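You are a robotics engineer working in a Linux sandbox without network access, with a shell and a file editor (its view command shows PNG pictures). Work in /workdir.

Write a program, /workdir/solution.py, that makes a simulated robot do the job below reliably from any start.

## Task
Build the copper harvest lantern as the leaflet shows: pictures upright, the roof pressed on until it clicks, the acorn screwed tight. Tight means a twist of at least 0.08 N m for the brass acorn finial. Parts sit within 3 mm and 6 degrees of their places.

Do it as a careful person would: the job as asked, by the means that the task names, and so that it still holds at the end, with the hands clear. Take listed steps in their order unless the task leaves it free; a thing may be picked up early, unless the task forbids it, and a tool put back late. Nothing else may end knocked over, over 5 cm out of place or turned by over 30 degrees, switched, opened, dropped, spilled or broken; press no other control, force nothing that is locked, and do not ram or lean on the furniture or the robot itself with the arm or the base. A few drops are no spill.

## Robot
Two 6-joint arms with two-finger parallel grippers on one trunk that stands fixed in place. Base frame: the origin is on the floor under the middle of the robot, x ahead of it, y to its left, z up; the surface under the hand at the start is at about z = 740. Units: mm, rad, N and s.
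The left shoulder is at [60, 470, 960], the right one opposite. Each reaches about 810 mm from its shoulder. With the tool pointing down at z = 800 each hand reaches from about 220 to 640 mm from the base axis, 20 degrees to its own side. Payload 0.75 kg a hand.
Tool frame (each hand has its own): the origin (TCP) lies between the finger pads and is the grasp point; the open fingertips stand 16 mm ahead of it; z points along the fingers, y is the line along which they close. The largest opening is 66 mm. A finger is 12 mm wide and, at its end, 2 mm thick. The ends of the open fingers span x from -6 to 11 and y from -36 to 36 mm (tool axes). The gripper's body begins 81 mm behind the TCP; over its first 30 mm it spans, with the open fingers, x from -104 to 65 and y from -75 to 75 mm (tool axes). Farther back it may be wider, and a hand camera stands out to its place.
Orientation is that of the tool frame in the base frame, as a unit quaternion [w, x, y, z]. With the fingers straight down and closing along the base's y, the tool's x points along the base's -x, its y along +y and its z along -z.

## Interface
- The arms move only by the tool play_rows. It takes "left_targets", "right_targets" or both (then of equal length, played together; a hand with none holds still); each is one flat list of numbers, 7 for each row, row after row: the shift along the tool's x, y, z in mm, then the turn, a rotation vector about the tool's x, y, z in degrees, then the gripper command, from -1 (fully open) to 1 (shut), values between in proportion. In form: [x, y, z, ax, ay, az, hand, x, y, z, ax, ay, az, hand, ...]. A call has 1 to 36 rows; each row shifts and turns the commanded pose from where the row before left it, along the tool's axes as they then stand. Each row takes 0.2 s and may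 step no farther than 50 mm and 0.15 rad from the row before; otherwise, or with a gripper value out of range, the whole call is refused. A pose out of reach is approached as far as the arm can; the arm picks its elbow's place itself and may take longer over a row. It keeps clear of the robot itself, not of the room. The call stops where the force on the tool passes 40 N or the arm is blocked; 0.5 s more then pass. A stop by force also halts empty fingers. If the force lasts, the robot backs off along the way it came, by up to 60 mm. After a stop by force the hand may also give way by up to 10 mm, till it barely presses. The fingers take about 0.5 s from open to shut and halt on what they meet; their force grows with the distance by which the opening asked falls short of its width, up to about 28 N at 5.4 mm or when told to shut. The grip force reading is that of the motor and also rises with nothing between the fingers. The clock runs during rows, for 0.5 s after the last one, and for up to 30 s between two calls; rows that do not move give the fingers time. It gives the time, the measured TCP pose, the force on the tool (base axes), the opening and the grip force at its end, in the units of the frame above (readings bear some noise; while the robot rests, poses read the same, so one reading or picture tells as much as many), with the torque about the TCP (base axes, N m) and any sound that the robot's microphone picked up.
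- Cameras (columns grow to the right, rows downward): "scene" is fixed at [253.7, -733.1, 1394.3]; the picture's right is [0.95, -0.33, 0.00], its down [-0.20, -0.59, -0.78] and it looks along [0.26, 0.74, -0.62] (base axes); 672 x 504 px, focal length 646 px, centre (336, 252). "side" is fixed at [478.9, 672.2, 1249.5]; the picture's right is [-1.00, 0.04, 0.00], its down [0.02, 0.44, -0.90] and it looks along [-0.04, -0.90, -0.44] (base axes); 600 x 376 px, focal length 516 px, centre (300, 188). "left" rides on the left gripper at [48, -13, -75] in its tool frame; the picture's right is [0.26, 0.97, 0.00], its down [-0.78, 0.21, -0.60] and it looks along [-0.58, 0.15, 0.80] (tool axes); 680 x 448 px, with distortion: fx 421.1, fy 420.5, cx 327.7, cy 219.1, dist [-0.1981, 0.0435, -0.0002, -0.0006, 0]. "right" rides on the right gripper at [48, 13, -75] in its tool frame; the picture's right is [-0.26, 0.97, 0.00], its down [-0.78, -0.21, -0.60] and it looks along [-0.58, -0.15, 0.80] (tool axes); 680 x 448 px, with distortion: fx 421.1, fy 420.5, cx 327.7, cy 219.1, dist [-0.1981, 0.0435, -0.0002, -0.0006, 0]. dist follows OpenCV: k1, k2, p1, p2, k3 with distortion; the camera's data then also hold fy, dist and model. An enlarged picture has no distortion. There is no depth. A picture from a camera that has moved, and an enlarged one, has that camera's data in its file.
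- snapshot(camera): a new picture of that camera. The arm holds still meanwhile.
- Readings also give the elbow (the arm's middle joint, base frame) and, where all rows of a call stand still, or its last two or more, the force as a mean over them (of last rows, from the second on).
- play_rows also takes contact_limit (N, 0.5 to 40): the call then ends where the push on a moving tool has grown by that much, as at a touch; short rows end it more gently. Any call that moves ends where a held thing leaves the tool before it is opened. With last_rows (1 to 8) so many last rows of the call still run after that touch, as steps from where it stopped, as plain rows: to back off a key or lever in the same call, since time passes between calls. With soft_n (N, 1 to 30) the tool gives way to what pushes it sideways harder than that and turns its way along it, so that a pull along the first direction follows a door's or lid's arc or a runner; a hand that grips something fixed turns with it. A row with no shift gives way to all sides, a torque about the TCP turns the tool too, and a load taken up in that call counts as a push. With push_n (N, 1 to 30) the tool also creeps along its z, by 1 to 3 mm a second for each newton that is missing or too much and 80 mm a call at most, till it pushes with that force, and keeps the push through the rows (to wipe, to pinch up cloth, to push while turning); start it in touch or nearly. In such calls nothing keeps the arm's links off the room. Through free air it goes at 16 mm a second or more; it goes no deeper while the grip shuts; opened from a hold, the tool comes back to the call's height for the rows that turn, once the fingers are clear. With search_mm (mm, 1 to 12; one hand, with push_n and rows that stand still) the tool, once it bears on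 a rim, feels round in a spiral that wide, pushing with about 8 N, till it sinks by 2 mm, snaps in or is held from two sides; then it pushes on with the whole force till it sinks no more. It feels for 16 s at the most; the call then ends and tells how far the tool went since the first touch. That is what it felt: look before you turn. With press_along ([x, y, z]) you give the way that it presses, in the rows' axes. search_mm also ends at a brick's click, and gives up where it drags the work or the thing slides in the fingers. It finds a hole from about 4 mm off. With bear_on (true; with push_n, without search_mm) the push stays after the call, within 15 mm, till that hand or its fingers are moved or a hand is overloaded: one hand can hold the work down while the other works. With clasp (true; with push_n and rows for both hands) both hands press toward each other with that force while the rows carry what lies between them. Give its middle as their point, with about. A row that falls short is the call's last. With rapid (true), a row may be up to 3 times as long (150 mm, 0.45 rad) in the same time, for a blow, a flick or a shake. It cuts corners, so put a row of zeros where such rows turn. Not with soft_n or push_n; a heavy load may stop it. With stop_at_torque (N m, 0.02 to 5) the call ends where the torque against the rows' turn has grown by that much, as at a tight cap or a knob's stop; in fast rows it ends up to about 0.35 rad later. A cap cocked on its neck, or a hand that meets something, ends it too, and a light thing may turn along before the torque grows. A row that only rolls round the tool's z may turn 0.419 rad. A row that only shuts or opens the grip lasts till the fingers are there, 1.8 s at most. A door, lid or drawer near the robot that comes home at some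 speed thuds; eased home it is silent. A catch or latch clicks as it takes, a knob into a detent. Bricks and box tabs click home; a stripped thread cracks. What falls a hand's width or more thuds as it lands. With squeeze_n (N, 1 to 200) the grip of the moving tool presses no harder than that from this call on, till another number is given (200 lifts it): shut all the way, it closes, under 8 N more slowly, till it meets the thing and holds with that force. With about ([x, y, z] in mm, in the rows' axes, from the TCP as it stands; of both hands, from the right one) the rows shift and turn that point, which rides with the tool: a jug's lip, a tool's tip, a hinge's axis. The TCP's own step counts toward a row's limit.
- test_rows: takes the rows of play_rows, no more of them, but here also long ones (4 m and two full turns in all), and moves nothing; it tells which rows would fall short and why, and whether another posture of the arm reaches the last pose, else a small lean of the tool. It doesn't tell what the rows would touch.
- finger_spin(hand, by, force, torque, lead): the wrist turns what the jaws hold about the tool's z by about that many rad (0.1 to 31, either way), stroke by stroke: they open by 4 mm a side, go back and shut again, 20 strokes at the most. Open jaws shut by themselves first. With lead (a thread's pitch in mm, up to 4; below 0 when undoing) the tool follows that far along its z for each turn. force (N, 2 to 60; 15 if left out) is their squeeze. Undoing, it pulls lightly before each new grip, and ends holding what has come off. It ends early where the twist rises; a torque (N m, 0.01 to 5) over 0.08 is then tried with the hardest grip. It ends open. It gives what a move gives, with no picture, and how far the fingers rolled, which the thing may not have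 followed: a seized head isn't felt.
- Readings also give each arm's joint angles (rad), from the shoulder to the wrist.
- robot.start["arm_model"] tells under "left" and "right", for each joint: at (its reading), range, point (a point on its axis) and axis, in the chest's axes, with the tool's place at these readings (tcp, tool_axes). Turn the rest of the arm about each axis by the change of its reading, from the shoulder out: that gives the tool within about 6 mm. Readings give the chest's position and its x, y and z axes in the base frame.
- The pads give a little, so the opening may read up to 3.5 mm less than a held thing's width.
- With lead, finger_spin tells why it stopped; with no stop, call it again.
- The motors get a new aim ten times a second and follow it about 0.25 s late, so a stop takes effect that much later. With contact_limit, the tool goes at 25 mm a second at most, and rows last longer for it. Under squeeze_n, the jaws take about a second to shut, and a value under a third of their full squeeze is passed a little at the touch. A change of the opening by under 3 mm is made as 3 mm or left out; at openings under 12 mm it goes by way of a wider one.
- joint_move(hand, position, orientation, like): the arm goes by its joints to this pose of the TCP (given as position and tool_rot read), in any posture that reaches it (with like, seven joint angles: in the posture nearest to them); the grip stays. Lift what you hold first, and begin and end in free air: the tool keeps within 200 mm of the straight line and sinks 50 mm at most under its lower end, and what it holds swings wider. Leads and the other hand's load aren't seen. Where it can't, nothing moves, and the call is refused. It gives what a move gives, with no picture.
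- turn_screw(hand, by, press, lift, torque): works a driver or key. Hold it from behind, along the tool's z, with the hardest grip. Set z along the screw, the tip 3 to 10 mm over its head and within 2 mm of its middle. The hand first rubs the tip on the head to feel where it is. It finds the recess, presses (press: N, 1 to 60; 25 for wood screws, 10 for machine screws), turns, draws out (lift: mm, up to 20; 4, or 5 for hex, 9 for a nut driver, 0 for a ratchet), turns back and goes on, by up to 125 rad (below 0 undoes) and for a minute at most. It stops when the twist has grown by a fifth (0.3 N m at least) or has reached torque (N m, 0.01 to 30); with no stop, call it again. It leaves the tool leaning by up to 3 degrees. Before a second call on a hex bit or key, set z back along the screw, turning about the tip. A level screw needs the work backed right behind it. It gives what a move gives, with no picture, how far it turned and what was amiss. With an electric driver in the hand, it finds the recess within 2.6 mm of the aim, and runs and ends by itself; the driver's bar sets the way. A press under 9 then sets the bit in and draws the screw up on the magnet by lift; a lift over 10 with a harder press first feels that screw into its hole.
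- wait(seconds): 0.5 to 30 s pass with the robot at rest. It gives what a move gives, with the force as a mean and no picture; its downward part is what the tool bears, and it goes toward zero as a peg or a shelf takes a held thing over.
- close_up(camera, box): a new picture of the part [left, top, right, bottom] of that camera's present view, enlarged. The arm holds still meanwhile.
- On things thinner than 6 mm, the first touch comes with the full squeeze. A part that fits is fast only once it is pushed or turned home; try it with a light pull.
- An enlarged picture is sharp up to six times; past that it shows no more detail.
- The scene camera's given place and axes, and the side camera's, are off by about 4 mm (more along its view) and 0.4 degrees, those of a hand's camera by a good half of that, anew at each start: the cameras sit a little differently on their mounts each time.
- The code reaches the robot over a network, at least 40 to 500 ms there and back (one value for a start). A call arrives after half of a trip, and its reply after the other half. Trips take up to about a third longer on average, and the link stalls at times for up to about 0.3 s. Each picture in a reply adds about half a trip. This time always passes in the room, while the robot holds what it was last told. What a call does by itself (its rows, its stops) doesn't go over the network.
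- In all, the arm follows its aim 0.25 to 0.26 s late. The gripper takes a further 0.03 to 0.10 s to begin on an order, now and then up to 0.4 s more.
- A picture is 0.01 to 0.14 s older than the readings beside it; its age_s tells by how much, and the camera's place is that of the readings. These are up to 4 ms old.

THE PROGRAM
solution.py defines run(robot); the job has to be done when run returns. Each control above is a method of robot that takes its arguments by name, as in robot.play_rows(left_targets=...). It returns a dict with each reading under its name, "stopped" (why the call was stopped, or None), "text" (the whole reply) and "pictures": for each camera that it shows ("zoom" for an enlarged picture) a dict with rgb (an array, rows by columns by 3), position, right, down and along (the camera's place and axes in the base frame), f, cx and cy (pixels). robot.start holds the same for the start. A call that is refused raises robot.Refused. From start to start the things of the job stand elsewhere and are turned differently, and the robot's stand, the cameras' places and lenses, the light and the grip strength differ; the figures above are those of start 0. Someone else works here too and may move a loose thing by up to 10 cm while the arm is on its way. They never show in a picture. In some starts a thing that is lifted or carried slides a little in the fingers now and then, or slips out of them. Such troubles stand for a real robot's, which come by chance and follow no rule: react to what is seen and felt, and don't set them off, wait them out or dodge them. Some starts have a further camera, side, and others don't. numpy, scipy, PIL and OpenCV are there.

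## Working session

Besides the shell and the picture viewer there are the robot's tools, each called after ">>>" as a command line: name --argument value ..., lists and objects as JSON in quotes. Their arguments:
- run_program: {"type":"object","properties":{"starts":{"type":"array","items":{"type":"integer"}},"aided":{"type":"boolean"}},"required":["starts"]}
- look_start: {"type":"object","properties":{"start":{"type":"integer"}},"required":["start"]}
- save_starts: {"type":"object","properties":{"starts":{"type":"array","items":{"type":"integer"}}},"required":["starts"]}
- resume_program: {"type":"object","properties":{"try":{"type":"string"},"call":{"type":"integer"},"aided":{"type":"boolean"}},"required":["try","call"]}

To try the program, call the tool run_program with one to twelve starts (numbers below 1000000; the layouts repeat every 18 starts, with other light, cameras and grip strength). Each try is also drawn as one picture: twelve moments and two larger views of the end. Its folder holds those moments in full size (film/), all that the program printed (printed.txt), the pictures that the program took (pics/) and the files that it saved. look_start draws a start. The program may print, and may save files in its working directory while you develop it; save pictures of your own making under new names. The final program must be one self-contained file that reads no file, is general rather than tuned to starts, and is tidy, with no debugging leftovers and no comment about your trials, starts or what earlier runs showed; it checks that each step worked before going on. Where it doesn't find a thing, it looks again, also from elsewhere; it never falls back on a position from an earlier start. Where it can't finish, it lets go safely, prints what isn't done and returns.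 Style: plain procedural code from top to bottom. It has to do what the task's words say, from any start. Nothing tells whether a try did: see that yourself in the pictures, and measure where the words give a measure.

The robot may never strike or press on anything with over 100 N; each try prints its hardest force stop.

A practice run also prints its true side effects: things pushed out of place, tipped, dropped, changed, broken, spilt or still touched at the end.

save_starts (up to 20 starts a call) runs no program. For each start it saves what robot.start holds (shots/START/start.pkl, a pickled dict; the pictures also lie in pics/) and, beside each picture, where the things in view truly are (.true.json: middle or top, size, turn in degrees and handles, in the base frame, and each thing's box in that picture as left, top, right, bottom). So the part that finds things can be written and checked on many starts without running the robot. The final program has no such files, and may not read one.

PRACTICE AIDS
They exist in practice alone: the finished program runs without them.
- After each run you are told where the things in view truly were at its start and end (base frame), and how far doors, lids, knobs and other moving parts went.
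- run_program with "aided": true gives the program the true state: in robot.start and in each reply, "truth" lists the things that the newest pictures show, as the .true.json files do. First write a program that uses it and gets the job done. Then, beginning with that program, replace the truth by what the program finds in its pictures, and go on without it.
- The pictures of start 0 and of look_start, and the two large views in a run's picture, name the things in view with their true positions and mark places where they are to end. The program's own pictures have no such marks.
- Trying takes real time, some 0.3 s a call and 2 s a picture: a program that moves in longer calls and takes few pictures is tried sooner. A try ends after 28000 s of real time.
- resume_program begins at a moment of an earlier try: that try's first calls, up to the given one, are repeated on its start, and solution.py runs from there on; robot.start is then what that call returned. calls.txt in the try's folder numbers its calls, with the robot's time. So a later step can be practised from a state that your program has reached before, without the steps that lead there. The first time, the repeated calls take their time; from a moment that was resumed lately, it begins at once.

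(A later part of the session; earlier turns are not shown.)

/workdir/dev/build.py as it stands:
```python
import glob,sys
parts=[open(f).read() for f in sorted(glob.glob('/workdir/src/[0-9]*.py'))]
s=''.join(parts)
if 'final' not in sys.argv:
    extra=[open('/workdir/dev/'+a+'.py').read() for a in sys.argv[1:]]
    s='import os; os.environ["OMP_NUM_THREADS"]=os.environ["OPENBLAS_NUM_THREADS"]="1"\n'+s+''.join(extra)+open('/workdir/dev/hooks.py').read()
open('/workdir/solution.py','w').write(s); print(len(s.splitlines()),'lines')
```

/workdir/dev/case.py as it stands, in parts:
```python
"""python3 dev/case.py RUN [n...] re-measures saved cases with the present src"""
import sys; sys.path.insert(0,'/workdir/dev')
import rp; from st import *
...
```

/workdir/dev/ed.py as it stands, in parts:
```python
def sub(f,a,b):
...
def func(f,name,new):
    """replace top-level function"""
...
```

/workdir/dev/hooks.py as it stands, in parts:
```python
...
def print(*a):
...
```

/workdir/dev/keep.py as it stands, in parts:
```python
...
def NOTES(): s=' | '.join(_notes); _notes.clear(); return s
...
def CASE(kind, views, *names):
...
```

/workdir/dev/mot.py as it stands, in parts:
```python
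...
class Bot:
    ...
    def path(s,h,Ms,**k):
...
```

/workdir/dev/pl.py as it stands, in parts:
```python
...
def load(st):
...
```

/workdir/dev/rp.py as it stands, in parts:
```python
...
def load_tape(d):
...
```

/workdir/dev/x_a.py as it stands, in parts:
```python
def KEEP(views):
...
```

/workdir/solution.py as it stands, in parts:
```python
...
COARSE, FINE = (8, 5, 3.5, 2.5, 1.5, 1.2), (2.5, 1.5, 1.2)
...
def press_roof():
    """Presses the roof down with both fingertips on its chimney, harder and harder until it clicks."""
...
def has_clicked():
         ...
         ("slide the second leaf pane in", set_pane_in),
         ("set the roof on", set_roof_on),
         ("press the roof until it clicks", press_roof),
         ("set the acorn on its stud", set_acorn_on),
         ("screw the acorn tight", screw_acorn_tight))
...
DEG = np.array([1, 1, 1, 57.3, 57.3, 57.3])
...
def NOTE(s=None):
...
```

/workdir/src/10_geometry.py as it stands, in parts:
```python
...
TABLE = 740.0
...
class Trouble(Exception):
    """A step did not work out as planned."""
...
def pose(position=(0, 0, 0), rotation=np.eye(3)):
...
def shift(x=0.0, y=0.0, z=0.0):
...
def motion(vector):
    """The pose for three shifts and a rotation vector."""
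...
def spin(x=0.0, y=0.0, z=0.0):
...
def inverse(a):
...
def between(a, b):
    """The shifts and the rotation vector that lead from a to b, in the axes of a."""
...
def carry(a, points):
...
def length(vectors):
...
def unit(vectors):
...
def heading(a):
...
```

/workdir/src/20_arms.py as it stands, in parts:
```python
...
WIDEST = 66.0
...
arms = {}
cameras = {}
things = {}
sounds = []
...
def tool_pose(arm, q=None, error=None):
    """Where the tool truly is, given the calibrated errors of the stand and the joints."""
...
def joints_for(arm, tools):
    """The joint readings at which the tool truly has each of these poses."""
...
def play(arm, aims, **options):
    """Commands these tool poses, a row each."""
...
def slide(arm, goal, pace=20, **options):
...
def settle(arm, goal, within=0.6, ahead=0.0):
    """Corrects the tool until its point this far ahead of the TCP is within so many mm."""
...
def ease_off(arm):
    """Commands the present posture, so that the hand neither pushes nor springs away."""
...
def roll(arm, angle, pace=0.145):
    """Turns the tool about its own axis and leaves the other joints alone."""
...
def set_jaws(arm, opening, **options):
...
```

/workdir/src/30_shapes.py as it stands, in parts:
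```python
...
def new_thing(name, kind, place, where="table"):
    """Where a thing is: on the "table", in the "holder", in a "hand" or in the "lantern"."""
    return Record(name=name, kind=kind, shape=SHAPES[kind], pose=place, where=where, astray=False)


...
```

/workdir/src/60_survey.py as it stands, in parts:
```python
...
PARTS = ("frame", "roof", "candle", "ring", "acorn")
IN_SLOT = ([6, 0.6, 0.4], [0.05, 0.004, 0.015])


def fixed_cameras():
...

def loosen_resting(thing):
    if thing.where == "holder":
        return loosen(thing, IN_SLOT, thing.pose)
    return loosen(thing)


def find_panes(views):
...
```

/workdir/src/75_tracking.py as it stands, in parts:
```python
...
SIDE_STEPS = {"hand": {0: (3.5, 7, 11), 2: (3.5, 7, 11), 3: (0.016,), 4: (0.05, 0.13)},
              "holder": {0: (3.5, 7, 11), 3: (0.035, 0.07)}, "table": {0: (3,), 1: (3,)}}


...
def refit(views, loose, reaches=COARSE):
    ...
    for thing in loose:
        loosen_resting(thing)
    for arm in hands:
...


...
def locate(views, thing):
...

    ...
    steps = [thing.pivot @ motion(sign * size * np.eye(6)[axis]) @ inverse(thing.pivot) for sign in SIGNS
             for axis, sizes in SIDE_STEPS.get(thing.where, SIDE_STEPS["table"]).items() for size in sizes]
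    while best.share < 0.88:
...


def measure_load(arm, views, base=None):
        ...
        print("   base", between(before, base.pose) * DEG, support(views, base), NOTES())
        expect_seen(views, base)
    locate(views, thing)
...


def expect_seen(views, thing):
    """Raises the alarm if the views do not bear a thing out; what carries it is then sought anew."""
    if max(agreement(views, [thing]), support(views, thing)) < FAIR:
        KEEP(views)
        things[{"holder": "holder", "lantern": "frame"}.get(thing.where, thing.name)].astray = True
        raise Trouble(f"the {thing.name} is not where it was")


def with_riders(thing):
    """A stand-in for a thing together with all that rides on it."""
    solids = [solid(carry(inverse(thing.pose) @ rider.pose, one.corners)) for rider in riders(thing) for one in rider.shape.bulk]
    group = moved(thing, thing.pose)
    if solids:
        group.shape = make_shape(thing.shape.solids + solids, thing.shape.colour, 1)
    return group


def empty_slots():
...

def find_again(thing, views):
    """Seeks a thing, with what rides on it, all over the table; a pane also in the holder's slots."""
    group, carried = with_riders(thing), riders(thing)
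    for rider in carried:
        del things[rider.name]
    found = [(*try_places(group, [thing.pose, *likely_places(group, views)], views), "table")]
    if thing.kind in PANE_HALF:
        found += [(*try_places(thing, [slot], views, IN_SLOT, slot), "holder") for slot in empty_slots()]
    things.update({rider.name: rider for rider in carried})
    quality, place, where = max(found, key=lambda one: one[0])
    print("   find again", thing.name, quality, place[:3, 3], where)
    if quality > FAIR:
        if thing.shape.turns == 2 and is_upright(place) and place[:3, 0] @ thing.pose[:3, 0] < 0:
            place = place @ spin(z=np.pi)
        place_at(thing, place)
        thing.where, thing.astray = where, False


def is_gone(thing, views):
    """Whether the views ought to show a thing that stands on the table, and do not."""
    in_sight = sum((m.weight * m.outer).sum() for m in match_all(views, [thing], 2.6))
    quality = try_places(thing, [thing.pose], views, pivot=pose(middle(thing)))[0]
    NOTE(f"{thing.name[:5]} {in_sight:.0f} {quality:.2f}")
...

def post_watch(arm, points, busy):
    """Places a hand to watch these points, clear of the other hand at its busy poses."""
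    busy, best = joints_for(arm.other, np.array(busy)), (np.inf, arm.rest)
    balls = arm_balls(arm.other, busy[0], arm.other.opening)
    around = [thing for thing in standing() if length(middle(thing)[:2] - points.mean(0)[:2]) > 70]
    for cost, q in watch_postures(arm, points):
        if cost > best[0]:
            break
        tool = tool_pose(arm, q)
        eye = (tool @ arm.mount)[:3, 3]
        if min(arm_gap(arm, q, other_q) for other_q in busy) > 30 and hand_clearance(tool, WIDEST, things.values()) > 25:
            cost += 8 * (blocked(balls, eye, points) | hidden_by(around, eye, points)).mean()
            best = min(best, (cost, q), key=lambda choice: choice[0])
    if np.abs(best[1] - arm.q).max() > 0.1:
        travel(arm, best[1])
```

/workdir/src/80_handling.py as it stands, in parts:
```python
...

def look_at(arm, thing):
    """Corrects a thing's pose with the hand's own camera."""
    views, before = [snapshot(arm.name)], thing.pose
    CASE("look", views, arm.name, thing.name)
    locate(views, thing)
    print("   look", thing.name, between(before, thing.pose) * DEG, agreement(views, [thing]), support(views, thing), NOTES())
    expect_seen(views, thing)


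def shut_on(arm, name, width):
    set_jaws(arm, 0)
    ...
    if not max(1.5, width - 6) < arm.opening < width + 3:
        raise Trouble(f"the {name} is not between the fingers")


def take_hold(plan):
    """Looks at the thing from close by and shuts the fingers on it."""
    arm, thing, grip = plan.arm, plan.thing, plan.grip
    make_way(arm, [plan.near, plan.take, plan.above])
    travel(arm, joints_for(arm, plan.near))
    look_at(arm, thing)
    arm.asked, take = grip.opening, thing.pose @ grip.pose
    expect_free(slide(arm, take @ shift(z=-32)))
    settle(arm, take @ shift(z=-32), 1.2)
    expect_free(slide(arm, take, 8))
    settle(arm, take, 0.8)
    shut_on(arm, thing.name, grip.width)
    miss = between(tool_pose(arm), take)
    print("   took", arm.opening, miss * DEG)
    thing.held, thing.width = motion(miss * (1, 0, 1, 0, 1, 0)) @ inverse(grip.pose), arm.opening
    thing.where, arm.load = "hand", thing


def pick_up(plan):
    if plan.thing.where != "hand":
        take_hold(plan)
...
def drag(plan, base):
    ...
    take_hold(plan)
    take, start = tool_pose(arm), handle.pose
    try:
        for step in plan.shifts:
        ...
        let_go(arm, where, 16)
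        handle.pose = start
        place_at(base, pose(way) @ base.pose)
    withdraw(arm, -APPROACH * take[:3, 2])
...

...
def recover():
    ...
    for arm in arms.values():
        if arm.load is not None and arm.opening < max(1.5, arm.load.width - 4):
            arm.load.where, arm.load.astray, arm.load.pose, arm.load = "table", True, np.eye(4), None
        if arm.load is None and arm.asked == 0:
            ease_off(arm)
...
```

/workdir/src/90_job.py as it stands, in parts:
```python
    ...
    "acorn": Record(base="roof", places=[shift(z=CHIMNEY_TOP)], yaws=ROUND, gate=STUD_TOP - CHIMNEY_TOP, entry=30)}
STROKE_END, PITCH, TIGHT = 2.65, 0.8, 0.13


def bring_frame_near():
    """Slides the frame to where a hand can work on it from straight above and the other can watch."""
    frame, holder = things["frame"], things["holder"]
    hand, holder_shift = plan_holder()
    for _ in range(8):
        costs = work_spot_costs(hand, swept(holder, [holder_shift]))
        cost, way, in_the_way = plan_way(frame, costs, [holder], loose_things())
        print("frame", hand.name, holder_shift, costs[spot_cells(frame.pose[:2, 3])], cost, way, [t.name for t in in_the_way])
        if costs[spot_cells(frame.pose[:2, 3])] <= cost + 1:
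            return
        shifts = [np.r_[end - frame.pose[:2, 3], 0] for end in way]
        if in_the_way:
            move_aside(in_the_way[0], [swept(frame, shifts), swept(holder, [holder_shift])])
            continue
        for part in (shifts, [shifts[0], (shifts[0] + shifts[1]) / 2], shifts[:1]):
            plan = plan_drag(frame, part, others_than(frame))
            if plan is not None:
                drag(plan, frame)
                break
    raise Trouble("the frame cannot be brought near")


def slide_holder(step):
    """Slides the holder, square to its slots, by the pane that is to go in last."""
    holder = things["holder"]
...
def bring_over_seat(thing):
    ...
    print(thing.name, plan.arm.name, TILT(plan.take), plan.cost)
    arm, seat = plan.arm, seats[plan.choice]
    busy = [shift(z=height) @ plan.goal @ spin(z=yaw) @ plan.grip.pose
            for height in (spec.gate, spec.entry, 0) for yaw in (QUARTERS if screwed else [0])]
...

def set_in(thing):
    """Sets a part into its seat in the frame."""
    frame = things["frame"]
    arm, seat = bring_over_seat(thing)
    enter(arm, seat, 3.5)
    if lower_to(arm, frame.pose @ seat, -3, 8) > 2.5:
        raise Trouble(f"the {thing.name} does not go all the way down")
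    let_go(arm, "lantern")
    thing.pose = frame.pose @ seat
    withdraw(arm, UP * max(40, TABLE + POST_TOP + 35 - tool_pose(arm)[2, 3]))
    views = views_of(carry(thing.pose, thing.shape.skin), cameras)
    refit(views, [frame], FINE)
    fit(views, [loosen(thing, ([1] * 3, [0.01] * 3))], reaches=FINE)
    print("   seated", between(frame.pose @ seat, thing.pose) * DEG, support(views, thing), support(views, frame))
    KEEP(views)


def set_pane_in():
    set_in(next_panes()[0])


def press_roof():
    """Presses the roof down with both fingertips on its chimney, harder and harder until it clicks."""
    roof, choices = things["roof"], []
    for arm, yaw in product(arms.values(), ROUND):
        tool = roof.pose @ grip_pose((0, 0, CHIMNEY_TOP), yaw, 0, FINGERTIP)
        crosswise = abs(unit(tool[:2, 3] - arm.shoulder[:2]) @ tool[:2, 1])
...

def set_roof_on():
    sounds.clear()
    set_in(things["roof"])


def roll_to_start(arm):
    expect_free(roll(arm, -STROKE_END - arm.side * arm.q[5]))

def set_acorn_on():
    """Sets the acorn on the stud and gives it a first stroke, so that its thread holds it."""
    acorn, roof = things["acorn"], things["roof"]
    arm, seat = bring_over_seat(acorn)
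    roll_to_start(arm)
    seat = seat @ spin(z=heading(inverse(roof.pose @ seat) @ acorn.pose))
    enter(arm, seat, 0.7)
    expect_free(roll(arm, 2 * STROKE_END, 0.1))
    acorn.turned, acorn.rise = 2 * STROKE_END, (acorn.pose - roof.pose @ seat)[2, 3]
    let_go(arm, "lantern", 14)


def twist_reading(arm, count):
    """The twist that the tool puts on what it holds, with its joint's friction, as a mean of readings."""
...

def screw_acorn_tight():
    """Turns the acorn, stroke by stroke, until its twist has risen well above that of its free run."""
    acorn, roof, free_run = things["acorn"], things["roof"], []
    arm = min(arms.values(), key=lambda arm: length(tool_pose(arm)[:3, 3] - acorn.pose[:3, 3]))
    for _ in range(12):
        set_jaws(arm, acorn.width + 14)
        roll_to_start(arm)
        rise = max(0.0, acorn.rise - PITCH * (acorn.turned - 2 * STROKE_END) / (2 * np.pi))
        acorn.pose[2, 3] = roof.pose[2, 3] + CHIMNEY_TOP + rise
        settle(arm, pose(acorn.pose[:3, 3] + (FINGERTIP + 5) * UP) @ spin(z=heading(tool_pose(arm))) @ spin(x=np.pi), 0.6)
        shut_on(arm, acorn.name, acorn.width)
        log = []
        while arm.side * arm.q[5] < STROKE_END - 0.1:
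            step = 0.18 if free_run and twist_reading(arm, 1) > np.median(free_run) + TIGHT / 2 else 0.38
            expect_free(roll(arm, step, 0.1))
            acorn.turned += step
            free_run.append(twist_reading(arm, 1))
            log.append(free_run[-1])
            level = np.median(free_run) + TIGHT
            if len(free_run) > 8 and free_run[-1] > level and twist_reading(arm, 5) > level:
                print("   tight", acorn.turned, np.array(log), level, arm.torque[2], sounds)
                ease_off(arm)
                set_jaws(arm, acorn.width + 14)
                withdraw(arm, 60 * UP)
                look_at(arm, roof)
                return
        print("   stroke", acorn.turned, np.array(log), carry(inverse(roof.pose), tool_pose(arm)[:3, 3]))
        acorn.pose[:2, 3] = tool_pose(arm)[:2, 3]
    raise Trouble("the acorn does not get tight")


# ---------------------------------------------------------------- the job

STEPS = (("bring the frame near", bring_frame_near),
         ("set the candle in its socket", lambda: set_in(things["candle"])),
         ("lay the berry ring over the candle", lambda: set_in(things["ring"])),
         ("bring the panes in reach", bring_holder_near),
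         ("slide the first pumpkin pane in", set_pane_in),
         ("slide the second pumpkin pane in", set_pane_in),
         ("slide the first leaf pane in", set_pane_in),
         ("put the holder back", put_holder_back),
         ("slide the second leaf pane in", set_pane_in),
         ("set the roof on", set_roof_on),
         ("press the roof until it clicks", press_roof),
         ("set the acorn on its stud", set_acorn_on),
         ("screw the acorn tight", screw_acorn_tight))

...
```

View /tmp/m.png

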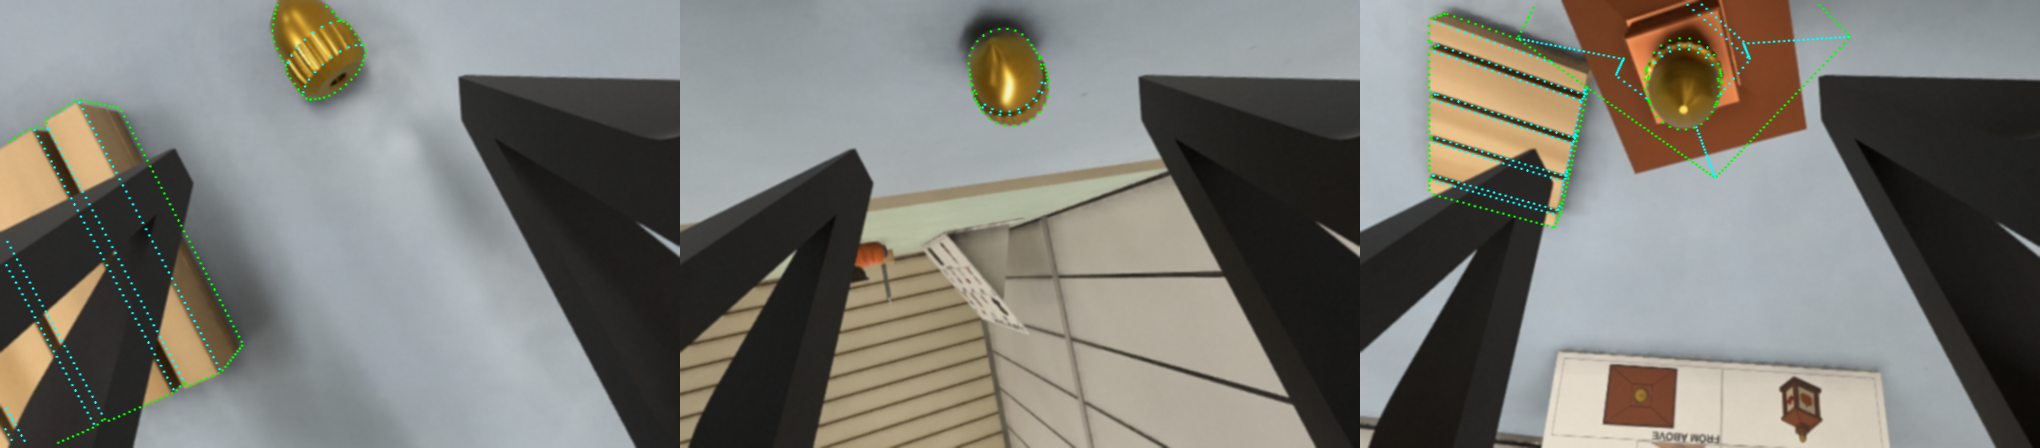

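```bash
cd /workdir; python3 - <<'E'
import sys; sys.path.insert(0,'dev')
from rp import *
t=load_tape('025_start2')
for n in list(range(908,945)):
    name,kw,r=t[n]
    if 'right_torque' in r: print(n,name[:4],round(r['right_joint angles'][6],2),r['right_torque'],r['right_contact_force'],r['right_position'],r['right_gripper_width'],r['right_grip_force'])
E
sed -n '/STEP 12/,$p' runs/025_start2/log.txt | tail -n +13 | cut -c1-220; cat runs/025_start2/printed.txt | tail -30 | cut -c1-200
```

```text
908 play 1.15 [-0.23, 0.01, 0.12] [0.2, 1.7, -0.1] [292.5, -23.7, 945.2] 25.8 33.0
909 play 1.52 [0.13, -0.05, 0.14] [-3.8, -8.2, -0.8] [291.9, -24.7, 944.9] 25.8 33.0
910 play 1.91 [0.02, 0.04, 0.13] [-2.0, -3.7, 0.4] [292.1, -24.6, 944.8] 25.8 33.2
911 play 2.29 [0.02, -0.05, 0.1] [-4.0, -6.4, 0.4] [292.3, -24.4, 944.7] 25.8 32.7
912 play 2.67 [0.15, -0.14, 0.14] [-6.0, -13.1, -1.1] [292.6, -24.2, 944.8] 25.8 32.7
913 play 2.68 [0.06, 0.05, 0.1] [-3.0, -6.5, -2.7] [293.3, -23.7, 945.7] 39.7 0.2
914 play -2.5 [0.02, 0.0, -0.12] [3.8, 7.3, 0.6] [293.3, -22.4, 945.5] 39.7 0.1
915 play -2.64 [-0.05, 0.07, -0.11] [3.8, 9.4, 0.5] [293.7, -22.9, 945.5] 39.7 0.0
916 play -2.64 [-0.06, -0.04, 0.0] [1.9, 3.0, 0.7] [293.7, -22.5, 944.7] 39.7 0.1
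917 play -2.64 [-0.03, 0.0, 0.09] [2.1, 3.7, 0.4] [293.5, -22.7, 944.8] 39.7 0.0
918 play -2.64 [-0.09, -0.04, 0.0] [2.7, 6.3, 1.6] [293.1, -23.1, 944.9] 39.7 0.0
919 play -2.64 [0.06, -0.08, 0.05] [-0.8, -1.7, -1.0] [292.5, -25.2, 944.8] 39.7 0.0
920 play -2.64 [0.1, -0.07, -0.05] [0.7, 0.3, -1.3] [291.6, -24.1, 943.1] 39.7 0.0
921 play -2.64 [-0.11, -0.02, 0.01] [3.0, 6.6, 0.7] [293.4, -24.3, 943.2] 39.7 0.0
922 play -2.64 [0.12, 0.08, 0.04] [1.4, 1.4, 0.2] [293.5, -24.5, 943.2] 25.9 32.5
923 wait -2.64 [0.13, -0.02, 0.02] [1.5, 1.1, -0.2] [293.5, -24.6, 943.2] 25.9 33.2
924 play -2.27 [0.24, -0.08, 0.11] [-2.4, -7.0, -0.3] [293.6, -25.1, 943.4] 25.9 32.7
925 play -1.89 [-0.07, -0.11, 0.14] [2.4, 1.7, 0.5] [293.9, -25.5, 943.2] 25.9 32.4
926 play -1.5 [-0.1, 0.14, 0.1] [2.4, 4.4, 1.5] [293.7, -25.9, 943.2] 25.9 32.8
927 play -1.13 [0.04, -0.26, 0.16] [-3.0, -7.1, 0.9] [293.3, -26.1, 943.3] 25.9 33.2
928 play -0.75 [-0.1, 0.0, 0.12] [1.0, 2.1, 0.2] [293.0, -26.2, 943.5] 25.9 32.8
929 play -0.36 [-0.16, 0.04, 0.12] [1.4, 1.4, -0.3] [292.3, -25.5, 943.1] 25.9 33.1
930 play 0.01 [-0.13, 0.12, 0.21] [-0.1, 0.2, 1.0] [291.9, -25.0, 942.9] 25.9 32.8
931 play 0.19 [-0.16, -0.02, 0.3] [-0.2, -1.6, -0.9] [291.8, -24.7, 943.1] 25.9 33.1
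932 wait 0.19 [-0.13, 0.07, 0.24] [-0.7, -2.2, -0.2] [291.8, -24.6, 943.1] 25.9 33.1
933 wait 0.19 [-0.13, 0.1, 0.23] [-1.1, -1.3, 0.6] [291.8, -24.6, 943.1] 25.9 32.8
934 wait 0.19 [-0.07, 0.06, 0.21] [-0.3, -1.9, -0.6] [291.8, -24.6, 943.1] 25.9 33.3
935 wait 0.19 [-0.1, 0.06, 0.18] [0.3, -0.8, -0.6] [291.8, -24.6, 943.1] 25.9 33.8
936 play 0.57 [-0.15, 0.03, 0.34] [-1.0, -1.3, -0.2] [292.0, -24.4, 943.1] 25.9 33.3
937 wait 0.57 [-0.06, 0.01, 0.35] [-1.2, -1.9, -0.4] [292.0, -24.4, 943.1] 25.9 32.9
938 wait 0.57 [-0.04, 0.03, 0.29] [-0.4, -2.1, 0.1] [292.0, -24.3, 943.1] 25.9 32.8
939 wait 0.57 [-0.04, 0.05, 0.28] [-1.2, -1.9, -0.2] [292.0, -24.3, 943.1] 25.9 33.1
940 wait 0.57 [-0.04, 0.08, 0.31] [0.3, -1.9, 0.2] [292.0, -24.3, 943.1] 25.9 33.5
941 play 0.57 [0.2, -0.06, 0.0] [-6.8, -10.8, -0.4] [291.9, -24.5, 943.3] 25.9 32.7
942 play 0.57 [-0.07, -0.01, -0.01] [-0.4, -2.0, -1.7] [291.6, -24.2, 943.3] 40.0 0.0
943 play 0.57 [-0.05, 0.0, 0.04] [0.5, 1.0, 0.8] [291.3, -24.3, 966.0] 40.0 0.0
944 play 0.57 [-0.03, 0.07, 0.06] [2.6, 3.7, 0.0] [290.9, -24.9, 1002.6] 40.0 0.0
[951]    table: frame 98 0.00 | holde 279 0.94
[978]    find again frame 0.85 [286.6  -12.94 739.99] table
[978]    find again roof 0.86 [286.78 -12.7  862.36] table
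[997]    stroke 41.76 [0.44 0.47 0.5  0.55 0.63 0.52 0.41 0.54 0.56] [ 2.49  0.22 83.34]
[1017]    stroke 47.08 [0.48 0.45 0.46 0.38 0.45 0.38 0.45 0.47 0.37 0.32 0.36 0.27 0.34 0.21] [ 2.22  0.92 79.11]
[1037]    stroke 52.58 [0.27 0.33 0.44 0.31 0.47 0.44 0.24 0.44 0.24 0.27 0.27 0.34 0.55 0.48 0.29] [ 1.12 -0.27 79.14]
[1062]    stroke 57.9 [0.44 0.47 0.42 0.42 0.35 0.33 0.41 0.36 0.38 0.31 0.44 0.31 0.36 0.32] [-0.68  0.74 80.36]
[1084]    stroke 63.4 [0.29 0.46 0.45 0.23 0.34 0.41 0.42 0.39 0.52 0.31 0.42 0.38 0.25 0.25 0.22] [-2.1   1.5  77.61]
[1109]    stroke 68.72 [0.44 0.25 0.41 0.26 0.45 0.41 0.13 0.35 0.38 0.53 0.33 0.26 0.38 0.26] [-4.08  2.03 76.97]
[1130] Trouble: a move was stopped: stopped in row 5 (right hand): the held thing left the tool; the commanded pose is now the measured one.
[1139]    table: frame 105 0.00 | holde 282 0.94 | roof 278 0.00
[1166]    find again frame 0.83 [280.32  -9.16 740.05] table
[1166]    find again roof 0.0 [286.78 -12.7  862.36] table
[1193]    find again roof 0.0 [286.78 -12.7  862.36] table
[1223]    find again roof 0.17 [287.46 -12.07 862.3 ] table
[1223] Trouble: the roof is not to be found.
[1228]    table: frame 124 0.82 | holde 280 0.94
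[1255]    find again roof 0.14 [282.39   2.13 862.38] table
[1282]    find again roof 0.0 [286.78 -12.7  862.36] table
[1312]    find again roof 0.16 [287.57 -11.92 862.33] table
[1312] Trouble: the roof is not to be found.
[1317]    table: frame 125 0.83 | holde 280 0.94
[1344]    find again roof 0.12 [283.45   2.79 862.38] table
[1371]    find again roof 0.12 [284.33  -0.28 862.33] table
[1401]    find again roof 0.16 [286.12 -12.21 862.38] table
[1401] Trouble: the roof is not to be found.
[1404] Giving up: the roof is not to be found.
[1405] Not done: screw the acorn tight.
[1405] cpu 138
```

```bash
cd /workdir; python3 - <<'E'
import sys; sys.path.insert(0,'/workdir/dev')
from ed import *
# --- survey: how free a resting thing is
sub('60','''IN_SLOT = ([6, 0.6, 0.4], [0.05, 0.004, 0.015])
''','''IN_SLOT = ([6, 0.6, 0.4], [0.05, 0.004, 0.015])
IN_SEAT = ([3, 3, 2], [0.01, 0.01, 0.05])
''')
func('60','loosen_resting','''
def loosen_resting(thing):
    if thing.where == "holder":
        return loosen(thing, IN_SLOT, thing.pose)
    return loosen(thing, IN_SEAT if thing.where == "lantern" else ON_TABLE)
''')
sub('75','''"table": {0: (3,), 1: (3,)}}''','''
              "table": {0: (3,), 1: (3,)}, "lantern": {0: (3,), 1: (3,), 2: (3,)}}''')
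sub('75','''3: (0.035, 0.07)}, 
''','''3: (0.035, 0.07)},
''')
sub('75','SIDE_STEPS.get(thing.where, SIDE_STEPS["table"])','SIDE_STEPS[thing.where]')
func('75','expect_seen','''
def expect_seen(views, thing):
    """Raises the alarm if the views do not bear a thing out; what carries it is then sought anew."""
    hits, total = evidence(views, thing)
    if total > 30 and max(agreement(views, [thing]), hits / total) < FAIR:
        KEEP(views)
        things[{"holder": "holder", "lantern": "frame"}.get(thing.where, thing.name)].astray = True
        raise Trouble(f"the {thing.name} is not where it was")


def sits_at(views, thing, place, least):
    """Whether the views show a part at this place in the lantern, with at least this support."""
    trial = Record(**{**vars(thing), "pose": place, "where": "lantern"})
    locate(views, trial)
    print("   seated", thing.name, between(place, trial.pose) * DEG, support(views, trial), NOTES())
    return alike(thing.shape, place, trial.pose, 2.5, 0.07) and support(views, trial) > least
''')
func('75','find_again','''
def find_again(thing, views):
    """Seeks a thing, with what rides on it, on the table, in the holder's slots and in its seat."""
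    group, carried, before = with_riders(thing), riders(thing), thing.pose
    for rider in carried:
        del things[rider.name]
    found = [(*try_places(group, [thing.pose, *likely_places(group, views)], views), "table")]
    if thing.kind in PANE_HALF:
        found += [(*try_places(thing, [slot], views, IN_SLOT, slot), "holder") for slot in empty_slots()]
    things.update({rider.name: rider for rider in carried})
    if thing.goal is not None and sits_at(best_views(moved(thing, thing.goal), views), thing, thing.goal, FAIR):
        found.append((GOOD, thing.goal, "lantern"))
    quality, place, where = max(found, key=lambda one: one[0])
    print("   find again", thing.name, quality, place[:3, 3], where)
    if quality > FAIR:
        if thing.shape.turns == 2 and is_upright(place) and place[:3, 0] @ before[:3, 0] < 0:
            place = place @ spin(z=np.pi)
        place_at(thing, place)
        thing.where, thing.astray = where, False
        if thing.kind == "holder":
            thing.home = pose((place - before)[:3, 3]) @ thing.home
''')
sub('30','''    """Where a thing is: on the "table", in the "holder", in a "hand" or in the "lantern"."""
    return Record(name=name, kind=kind, shape=SHAPES[kind], pose=place, where=where, astray=False)''',
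'''    """Where a thing is: on the "table", in the "holder", in a "hand" or in the "lantern"."""
    return Record(name=name, kind=kind, shape=SHAPES[kind], pose=place, where=where, astray=False, goal=None)''')
func('75','post_watch','''
def post_watch(arm, points, busy):
    """Places a hand to watch these points, across the scene camera's view and clear of the other hand's busy poses."""
    busy, centre, best = joints_for(arm.other, np.array(busy)), points.mean(0), (np.inf, arm.rest)
    balls = arm_balls(arm.other, busy[0], arm.other.opening)
    around = [thing for thing in standing() if length(middle(thing)[:2] - centre[:2]) > 70]
    for cost, q in watch_postures(arm, points):
        if cost > best[0]:
            break
        tool = tool_pose(arm, q)
        eye = (tool @ arm.mount)[:3, 3]
        if min(arm_gap(arm, q, other_q) for other_q in busy) > 30 and hand_clearance(tool, WIDEST, things.values()) > 25:
            cost += 8 * (blocked(balls, eye, points) | hidden_by(around, eye, points)).mean()
            cost += 1.5 * (unit((eye - centre)[:2]) @ unit((cameras["scene"].eye - centre)[:2])) ** 2
            best = min(best, (cost, q), key=lambda choice: choice[0])
    if np.abs(best[1] - arm.q).max() > 0.1:
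        travel(arm, best[1])
''')
func('50','expect_free','''
def has_lost(arm):
    return arm.load is not None and arm.opening < max(1.5, arm.load.width - 4)


def expect_free(reply):
    if reply["stopped"]:
        raise Trouble(f"a move was stopped: {reply['stopped']}")
    for arm in arms.values():
        if has_lost(arm):
            raise Trouble(f"the {arm.load.name} has left the fingers")
''')
func('80','look_at','''
def look_at(arm, thing):
    """Corrects a thing's pose with the hand's own camera and with the others that can see it."""
    others = [name for name in cameras if name != arm.name]
    views, before = [snapshot(arm.name)] + views_of(carry(thing.pose, thing.shape.skin), others), thing.pose
    CASE("look", views, arm.name, thing.name)
    locate(views, thing)
    print("   look", thing.name, between(before, thing.pose) * DEG, agreement(views, [thing]), support(views, thing), len(views), NOTES())
    expect_seen(views, thing)
''')
func('80','take_hold','''
def take_hold(plan):
    """Goes to a thing in two stages, with a look after each, and shuts the fingers on it."""
    arm, thing, grip = plan.arm, plan.thing, plan.grip
    make_way(arm, [plan.near, plan.take, plan.above])
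    travel(arm, joints_for(arm, plan.near))
    look_at(arm, thing)
    arm.asked, close = grip.opening, thing.pose @ grip.pose @ shift(z=-32)
    expect_free(slide(arm, close))
    settle(arm, close, 1.2)
    look_at(arm, thing)
    take = thing.pose @ grip.pose
    expect_free(slide(arm, take, 8))
    settle(arm, take, 0.8)
    shut_on(arm, thing.name, grip.width)
    miss = between(tool_pose(arm), take)
    print("   took", arm.opening, miss * DEG)
    thing.held, thing.width = motion(miss * (1, 0, 1, 0, 1, 0)) @ inverse(grip.pose), arm.opening
    thing.taken_at, thing.where, arm.load = thing.pose, "hand", thing
''')
sub('80','''        raise Trouble(f"the {name} is not between the fingers")''','''        print("   opening", arm.opening, width)
        raise Trouble(f"the {name} is not between the fingers")''')
sub('80','''        if arm.load is not None and arm.opening < max(1.5, arm.load.width - 4):
            arm.load.where, arm.load.astray, arm.load.pose, arm.load = "table", True, np.eye(4), None
''','''        if has_lost(arm):
            arm.load.where, arm.load.astray, arm.load.pose, arm.load = "table", True, arm.load.taken_at, None
''')
sub('80','''    take, start = tool_pose(arm), handle.pose
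''','''    take = tool_pose(arm)
''')
sub('80','''        handle.pose = start
''','''        handle.pose = handle.taken_at
''')
# --- job
func('90','bring_frame_near','''
def bring_frame_near():
    """Slides the frame to where a hand can work on it from straight above and the other can watch."""
    frame, holder = things["frame"], things["holder"]
    hand, holder_shift = plan_holder()
    content = 1.0
    for _ in range(8):
        costs = work_spot_costs(hand, swept(holder, [holder_shift]))
        cost, way, in_the_way = plan_way(frame, costs, [holder], loose_things())
        print("frame", hand.name, holder_shift, costs[spot_cells(frame.pose[:2, 3])], cost, way, [t.name for t in in_the_way])
        if costs[spot_cells(frame.pose[:2, 3])] <= cost + content:
            return
        shifts = [np.r_[end - frame.pose[:2, 3], 0] for end in way]
        if in_the_way:
            move_aside(in_the_way[0], [swept(frame, shifts), swept(holder, [holder_shift])])
            continue
        for part in (shifts, [shifts[0], (shifts[0] + shifts[1]) / 2], shifts[:1]):
            plan = plan_drag(frame, part, others_than(frame))
            if plan is not None:
                drag(plan, frame)
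                content += 1.0
                break
    raise Trouble("the frame cannot be brought near")
''')
sub('90','''    arm, seat = plan.arm, seats[plan.choice]
''','''    arm, seat, thing.goal = plan.arm, seats[plan.choice], plan.goal
''')
func('90','set_in','''
def set_in(thing):
    """Sets a part into its seat in the frame, and sees that it sits there."""
    if thing.where == "lantern":
        return
    frame = things["frame"]
    arm, seat = bring_over_seat(thing)
    enter(arm, seat, 3.5)
    if lower_to(arm, frame.pose @ seat, -3, 8) > 2.5:
        measure_load(arm, views_of(carry(thing.pose, thing.shape.skin), cameras), frame)
        if lower_to(arm, frame.pose @ seat, -7, 3) > 2.5:
            raise Trouble(f"the {thing.name} does not go all the way down")
    let_go(arm, "lantern")
    thing.pose = frame.pose @ seat
    withdraw(arm, UP * max(40, TABLE + POST_TOP + 35 - tool_pose(arm)[2, 3]))
    views = views_of(carry(thing.pose, thing.shape.skin), cameras)
    refit(views, [frame], FINE)
    KEEP(views)
    expect_seated(views, thing, thing.pose)


def expect_seated(views, thing, place):
    if not sits_at(views, thing, place, 0.35):
        thing.where, thing.astray, thing.goal = "table", True, place
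        raise Trouble(f"the {thing.name} does not sit in its place")
''')
func('90','set_pane_in','''
def set_pane_in(left_over):
    if len(next_panes()) > left_over:
        set_in(next_panes()[0])
''')
sub('90','''first pumpkin pane in", set_pane_in)''','''first pumpkin pane in", lambda: set_pane_in(3))''')
sub('90','''second pumpkin pane in", set_pane_in)''','''second pumpkin pane in", lambda: set_pane_in(2))''')
sub('90','''first leaf pane in", set_pane_in)''','''first leaf pane in", lambda: set_pane_in(1))''')
sub('90','''second leaf pane in", set_pane_in)''','''second leaf pane in", lambda: set_pane_in(0))''')
func('90','set_roof_on','''
def set_roof_on():
    if things["roof"].where != "lantern":
        sounds.clear()
    set_in(things["roof"])
''')
func('90','set_acorn_on','''
def set_acorn_on():
    """Sets the acorn on the stud and gives it a first stroke, so that its thread holds it."""
    acorn, roof = things["acorn"], things["roof"]
    arm, seat = bring_over_seat(acorn)
    roll_to_start(arm)
    enter(arm, seat @ spin(z=heading(inverse(roof.pose @ seat) @ acorn.pose)), -1.5)
    expect_free(roll(arm, 2 * STROKE_END, 0.1))
    let_go(arm, "lantern", 14)
    acorn.hand, acorn.twists = arm, []
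''')
func('90','twist_reading','''
def acorn_grip(arm):
    """The tool's pose around the acorn on its stud, turned as the tool is now."""
    return pose(things["acorn"].pose[:3, 3] + (FINGERTIP + 4) * UP) @ spin(z=heading(tool_pose(arm))) @ spin(x=np.pi)


def extra_twist(acorn, count):
    """By how much the last twists exceed that of the free run, which is mostly the joint's friction."""
    return np.mean(acorn.twists[-count:]) - np.median(acorn.twists) if len(acorn.twists) > 8 else 0.0


def stroke(arm, acorn):
    """Turns the acorn as far as the wrist goes; tells whether it has got tight.

    As the twist rises the steps get short and bear down, so that the lantern does not turn along.
    """
    pressed = 0.0
    while arm.side * arm.q[5] < STROKE_END - 0.1:
        step, press = (0.1, 0.8 * (pressed < 8)) if extra_twist(acorn, 1) > TIGHT / 3 else (0.3, 0.0)
        expect_free(play(arm, [arm.aim @ shift(z=press) @ spin(z=step)] * 2))
        acorn.twists.append(arm.torque[2])
        acorn.pose[2, 3] -= PITCH * step / (2 * np.pi)
        pressed += press
        NOTE(f"{arm.torque[2]:.2f}")
        if extra_twist(acorn, 3) > TIGHT:
            return True
    return False
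''')
func('90','screw_acorn_tight','''
def screw_acorn_tight():
    """Screws the acorn on, stroke by stroke, and sees that it sits down on the chimney."""
    acorn, roof = things["acorn"], things["roof"]
    if acorn.where != "lantern":
        set_acorn_on()
    arm = acorn.hand
    if length((tool_pose(arm) - acorn_grip(arm))[:3, 3]) > 12:
        travel(arm, joints_for(arm, shift(z=45) @ acorn_grip(arm)))
        look_at(arm, acorn)
    for _ in range(12):
        roll_to_start(arm)
        acorn.pose[2, 3] = max(acorn.pose[2, 3], roof.pose[2, 3] + CHIMNEY_TOP)
        settle(arm, acorn_grip(arm), 0.6)
        acorn.astray = True
        shut_on(arm, acorn.name, acorn.width)
        acorn.astray = False
        tight = stroke(arm, acorn)
        print("   stroke", len(acorn.twists), NOTES().replace(" |", ""), carry(inverse(roof.pose), tool_pose(arm)[:3, 3]), extra_twist(acorn, 3))
        acorn.pose[:2, 3] = tool_pose(arm)[:2, 3]
        ease_off(arm)
        set_jaws(arm, acorn.width + 14)
        if tight:
            break
    else:
        raise Trouble("the acorn does not get tight")
    withdraw(arm, 60 * UP)
    views = look_around()
    before = things["frame"].pose
    find_again(things["frame"], views)
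    print("   lantern moved", between(before, things["frame"].pose) * DEG)
    views = best_views(acorn, views, 5)
    locate(views, roof)
    KEEP(views)
    if not sits_at(views, acorn, roof.pose @ shift(z=CHIMNEY_TOP), 0.35):
        raise Trouble("the acorn does not sit down on the chimney")
''')
sub('90','''         ("set the acorn on its stud", set_acorn_on),
         ("screw the acorn tight", screw_acorn_tight))''','''         ("screw the acorn on tight", screw_acorn_tight))''')
sub('90','STROKE_END, PITCH, TIGHT = 2.65, 0.8, 0.13','STROKE_END, PITCH, TIGHT = 2.65, 0.8, 0.12')
E
grep -n "def roll" -A4 src/20_arms.py; grep -n "def play" -A12 src/20_arms.py | head -14
```

```text
195:def roll(arm, angle, pace=0.145):
196-    """Turns the tool about its own axis and leaves the other joints alone."""
197-    return play(arm, [arm.aim @ spin(z=angle * share) for share in shares(abs(angle) / pace)])
198-
199-
110:def play(arm, aims, **options):
111-    """Commands these tool poses, a row each."""
112-    rows = []
113-    for aim in aims:
114-        step = between(arm.aim, aim)
115-        parts = int(max(length(step[:3]) / 49, length(step[3:]) / 0.148)) + 1
116-        for part in range(parts, 0, -1):
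117-            step = between(arm.aim, aim) / part
118-            rows.append([*step[:3], *np.degrees(step[3:]), 1 - 2 * arm.asked / WIDEST])
119-            arm.aim = arm.aim @ motion(step)
120-    for first in range(0, len(rows), 36):
121-        targets = {arm.name + "_targets": np.ravel(rows[first:first + 36]).tolist()}
122-        reply = take_readings(robot.play_rows(**targets, **options))
```

```bash
cd /workdir; python3 - <<'E'
import sys; sys.path.insert(0,'/workdir/dev')
from ed import *
sub('75','''        if thing.kind == "holder":
            thing.home = pose((place - before)[:3, 3]) @ thing.home
''','')
sub('75','''    group, carried, before = with_riders(thing), riders(thing), thing.pose
''','''    group, carried = with_riders(thing), riders(thing)
''')
sub('75','@ before[:3, 0] < 0','@ thing.pose[:3, 0] < 0')
sub('90','spin(z=step)] * 2))','spin(z=step)]))')
sub('90','''        acorn.astray = True
        shut_on(arm, acorn.name, acorn.width)
        acorn.astray = False
''','''        shut_on(arm, acorn, acorn.width)
''')
func('80','shut_on','''
def shut_on(arm, thing, width):
    set_jaws(arm, 0)
    pause()
    if not max(1.5, width - 6) < arm.opening < width + 3:
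        print("   opening", arm.opening, width)
        thing.astray = True
        raise Trouble(f"the {thing.name} is not between the fingers")
''')
sub('80','shut_on(arm, thing.name, grip.width)','shut_on(arm, thing, grip.width)')
sub('75','''        things[{"holder": "holder", "lantern": "frame"}.get(thing.where, thing.name)].astray = True
''','''        thing.astray = True
''')
sub('75','''    """Raises the alarm if the views do not bear a thing out; what carries it is then sought anew."""''','''    """Raises the alarm if the views ought to show a thing and do not."""''')
E
sed -n '/^def find_again/,/^def watch_postures/p' src/75_tracking.py
```

```text
def find_again(thing, views):
    """Seeks a thing, with what rides on it, on the table, in the holder's slots and in its seat."""
    group, carried = with_riders(thing), riders(thing)
    for rider in carried:
        del things[rider.name]
    found = [(*try_places(group, [thing.pose, *likely_places(group, views)], views), "table")]
    if thing.kind in PANE_HALF:
        found += [(*try_places(thing, [slot], views, IN_SLOT, slot), "holder") for slot in empty_slots()]
    things.update({rider.name: rider for rider in carried})
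    if thing.goal is not None and sits_at(best_views(moved(thing, thing.goal), views), thing, thing.goal, FAIR):
        found.append((GOOD, thing.goal, "lantern"))
    quality, place, where = max(found, key=lambda one: one[0])
    print("   find again", thing.name, quality, place[:3, 3], where)
    if quality > FAIR:
        if thing.shape.turns == 2 and is_upright(place) and place[:3, 0] @ thing.pose[:3, 0] < 0:
            place = place @ spin(z=np.pi)
        place_at(thing, place)
        thing.where, thing.astray = where, False


def is_gone(thing, views):
    """Whether the views ought to show a thing that stands on the table, and do not."""
    in_sight = sum((m.weight * m.outer).sum() for m in match_all(views, [thing], 2.6))
    quality = try_places(thing, [thing.pose], views, pivot=pose(middle(thing)))[0]
    NOTE(f"{thing.name[:5]} {in_sight:.0f} {quality:.2f}")
    return in_sight > 20 and quality < 0.35 * in_sight / (in_sight + 6)


def check_table():
    """Makes sure that the things are still where they were, and seeks those that are not."""
    views = [snapshot(name) for name in fixed_cameras()]
    for thing in things.values():
        thing.astray = thing.astray or (thing.where == "table" and is_gone(thing, views))
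    print("   table:", NOTES())
    views = []
    for turn in TURNS:
        astray = [thing for thing in things.values() if thing.astray]
        if astray:
            views += look_around(turn)
            for thing in sorted(astray, key=lambda thing: -thing.shape.radius):
                find_again(thing, views)
    for thing in things.values():
        if thing.astray:
            raise Trouble(f"the {thing.name} is not to be found")


def watch_postures(arm, points):
```

```bash
cd /workdir; python3 - <<'E'
import sys; sys.path.insert(0,'/workdir/dev')
from ed import *
sub('30','astray=False, goal=None)','astray=False, seat=None)')
sub('75','''def expect_seen(''','''def lose_track(thing):
    """Notes that a thing has to be sought anew, and with it the holder or the frame that it was in."""
    if thing.where == "lantern":
        things["frame"].astray, thing.seat = True, inverse(things["frame"].pose) @ thing.pose
    elif thing.where == "holder":
        things["holder"].astray = True
    thing.where, thing.astray = "table", True


def expect_seen(''')
sub('75','''        KEEP(views)
        thing.astray = True
''','''        KEEP(views)
        lose_track(thing)
''')
sub('80','''        thing.astray = True
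''','''        lose_track(thing)
''')
sub('80','''            arm.load.where, arm.load.astray, arm.load.pose, arm.load = "table", True, arm.load.taken_at, None
''','''            lose_track(arm.load)
            arm.load.pose, arm.load = arm.load.taken_at, None
''')
sub('75','''    if thing.goal is not None and sits_at(best_views(moved(thing, thing.goal), views), thing, thing.goal, FAIR):
        found.append((GOOD, thing.goal, "lantern"))
''','''    if thing.seat is not None:
        place = things["frame"].pose @ thing.seat
        found.append((GOOD * sits_at(best_views(moved(thing, place), views), thing, place, FAIR), place, "lantern"))
''')
sub('90','''    arm, seat, thing.goal = plan.arm, seats[plan.choice], plan.goal
''','''    arm, seat, thing.seat = plan.arm, seats[plan.choice], inverse(things["frame"].pose) @ plan.goal
''')
func('90','expect_seated','')
sub('90','''    expect_seated(views, thing, thing.pose)
''','''    if not sits_at(views, thing, thing.pose, 0.35):
        lose_track(thing)
        raise Trouble(f"the {thing.name} does not sit in its place")
''')
func('90','set_roof_on','''
def put_roof_on():
    if things["roof"].where != "lantern":
        sounds.clear()
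        set_in(things["roof"])
    if not has_clicked():
        press_roof()
''')
sub('90','''         ("set the roof on", set_roof_on),
         ("press the roof until it clicks", press_roof),
''','''         ("press the roof on until it clicks", put_roof_on),
''')
sub('75','''sorted(astray, key=lambda thing: -thing.shape.radius)''','''sorted(astray, key=lambda thing: (thing.kind not in ("frame", "holder"), -thing.shape.radius))''')
E
python3 dev/build.py keep; python3 -m pyflakes solution.py 2>/dev/null | head
```

```text
2204 lines
```

>>> run_program --starts '[1,3,4,5]'

```text
start 1: the program ran to its end; ended at 1772 s after 1005 calls; force stops 0; side effects: none; picture: runs/026_start1/film.png
truly, at the start (base frame, mm): copper lantern frame middle [458.0, 52.0, 804.0], turned -42.0 degrees; slim flameless candle middle [276.0, 93.0, 787.0], turned -42.0 degrees; red berry ring middle [551.0, 213.0, 746.0], turned 6.0 degrees; wide pumpkin pane middle [588.0, -102.0, 803.0], turned -81.0 degrees; wide pumpkin pane middle [513.0, -113.0, 803.0], turned -81.0 degrees; narrow leaf pane middle [550.0, -107.0, 803.0], turned -81.0 degrees; narrow leaf pane middle [475.0, -119.0, 803.0], turned -81.0 degrees; copper lantern roof middle [536.0, 405.0, 772.0], turned -162.0 degrees; brass acorn finial middle [579.0, 22.0, 752.0], turned 39.0 degrees
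truly, at the end (base frame, mm): copper lantern frame middle [302.0, -9.0, 804.0], turned -60.0 degrees; slim flameless candle middle [302.0, -9.0, 803.0], turned -28.0 degrees; red berry ring middle [303.0, -10.0, 768.0], turned -165.0 degrees; wide pumpkin pane middle [271.0, -27.0, 811.0], turned 120.0 degrees; wide pumpkin pane middle [333.0, 9.0, 811.0], turned -60.0 degrees; narrow leaf pane middle [326.0, -50.0, 811.0], turned 30.0 degrees; narrow leaf pane middle [278.0, 33.0, 811.0], turned 30.0 degrees; copper lantern roof middle [302.0, -9.0, 894.0], turned 120.0 degrees; brass acorn finial middle [302.0, -9.0, 936.0], turned 135.0 degrees

start 3: the program ran to its end; ended at 291 s after 135 calls; force stops 0; side effects: none; picture: runs/026_start3/film.png
truly, at the start (base frame, mm): copper lantern frame middle [329.0, 78.0, 804.0], turned 114.0 degrees; slim flameless candle middle [545.0, -132.0, 787.0], turned 30.0 degrees; red berry ring middle [403.0, -146.0, 746.0], turned -143.0 degrees; wide pumpkin pane middle [606.0, -299.0, 803.0], turned -99.0 degrees; wide pumpkin pane middle [531.0, -288.0, 803.0], turned -99.0 degrees; narrow leaf pane middle [568.0, -293.0, 803.0], turned -99.0 degrees; narrow leaf pane middle [493.0, -282.0, 803.0], turned -99.0 degrees; copper lantern roof middle [556.0, 107.0, 772.0], turned -75.0 degrees; brass acorn finial middle [464.0, -45.0, 752.0], turned -86.0 degrees
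truly, at the end (base frame, mm): copper lantern frame middle [287.0, -25.0, 804.0], turned 115.0 degrees; slim flameless candle middle [569.0, -191.0, 760.0], turned 23.0 degrees; red berry ring middle [403.0, -146.0, 746.0], turned -143.0 degrees; wide pumpkin pane middle [606.0, -299.0, 803.0], turned -99.0 degrees; wide pumpkin pane middle [531.0, -288.0, 803.0], turned -99.0 degrees; narrow leaf pane middle [568.0, -293.0, 803.0], turned -99.0 degrees; narrow leaf pane middle [493.0, -282.0, 803.0], turned -99.0 degrees; copper lantern roof middle [556.0, 107.0, 772.0], turned -75.0 degrees; brass acorn finial middle [464.0, -45.0, 752.0], turned -86.0 degrees

start 4: the program ran to its end; ended at 1913 s after 1053 calls; force stops 0; side effects: none; picture: runs/026_start4/film.png
truly, at the start (base frame, mm): copper lantern frame middle [586.0, -120.0, 804.0], turned 34.0 degrees; slim flameless candle middle [446.0, -115.0, 787.0], turned -41.0 degrees; red berry ring middle [356.0, 189.0, 746.0], turned -36.0 degrees; wide pumpkin pane middle [579.0, -284.0, 803.0], turned -74.0 degrees; wide pumpkin pane middle [506.0, -304.0, 803.0], turned -74.0 degrees; narrow leaf pane middle [542.0, -294.0, 803.0], turned -74.0 degrees; narrow leaf pane middle [469.0, -315.0, 803.0], turned -74.0 degrees; copper lantern roof middle [541.0, 175.0, 772.0], turned 152.0 degrees; brass acorn finial middle [418.0, 7.0, 752.0], turned -177.0 degrees; pane holder middle [526.0, -299.0, 752.0], turned -74.0 degrees
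truly, at the end (base frame, mm): copper lantern frame middle [288.0, -30.0, 804.0], turned 7.0 degrees; slim flameless candle middle [289.0, -30.0, 803.0], turned -40.0 degrees; red berry ring middle [289.0, -29.0, 768.0], turned 35.0 degrees; wide pumpkin pane middle [292.0, -66.0, 811.0], turned 7.0 degrees; wide pumpkin pane middle [285.0, 5.0, 811.0], turned 7.0 degrees; narrow leaf pane middle [241.0, -36.0, 811.0], turned -83.0 degrees; narrow leaf pane middle [336.0, -25.0, 811.0], turned -83.0 degrees; copper lantern roof middle [288.0, -30.0, 894.0], turned -173.0 degrees; brass acorn finial middle [288.0, -30.0, 936.0], turned -68.0 degrees

start 5: the program ran to its end; ended at 1583 s after 818 calls; force stops 0; side effects: none; picture: runs/026_start5/film.png
truly, at the start (base frame, mm): copper lantern frame middle [407.0, 41.0, 804.0], turned -132.0 degrees; slim flameless candle middle [601.0, -100.0, 787.0], turned 83.0 degrees; red berry ring middle [374.0, 259.0, 746.0], turned -169.0 degrees; wide pumpkin pane middle [448.0, -189.0, 803.0], turned -115.0 degrees; wide pumpkin pane middle [379.0, -157.0, 803.0], turned -115.0 degrees; narrow leaf pane middle [413.0, -173.0, 803.0], turned -115.0 degrees; narrow leaf pane middle [344.0, -141.0, 803.0], turned -115.0 degrees; copper lantern roof middle [608.0, 277.0, 772.0], turned 67.0 degrees; brass acorn finial middle [576.0, 42.0, 752.0], turned -139.0 degrees; pane holder middle [398.0, -166.0, 752.0], turned -115.0 degrees
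truly, at the end (base frame, mm): copper lantern frame middle [308.0, -18.0, 804.0], turned -147.0 degrees; slim flameless candle middle [308.0, -19.0, 803.0], turned -49.0 degrees; red berry ring middle [308.0, -19.0, 768.0], turned 174.0 degrees; wide pumpkin pane middle [327.0, -48.0, 811.0], turned -147.0 degrees; wide pumpkin pane middle [288.0, 12.0, 811.0], turned -147.0 degrees; narrow leaf pane middle [268.0, -45.0, 811.0], turned -57.0 degrees; narrow leaf pane middle [348.0, 8.0, 811.0], turned 123.0 degrees; copper lantern roof middle [308.0, -18.0, 894.0], turned 33.0 degrees; brass acorn finial middle [308.0, -18.0, 936.0], turned -38.0 degrees
```

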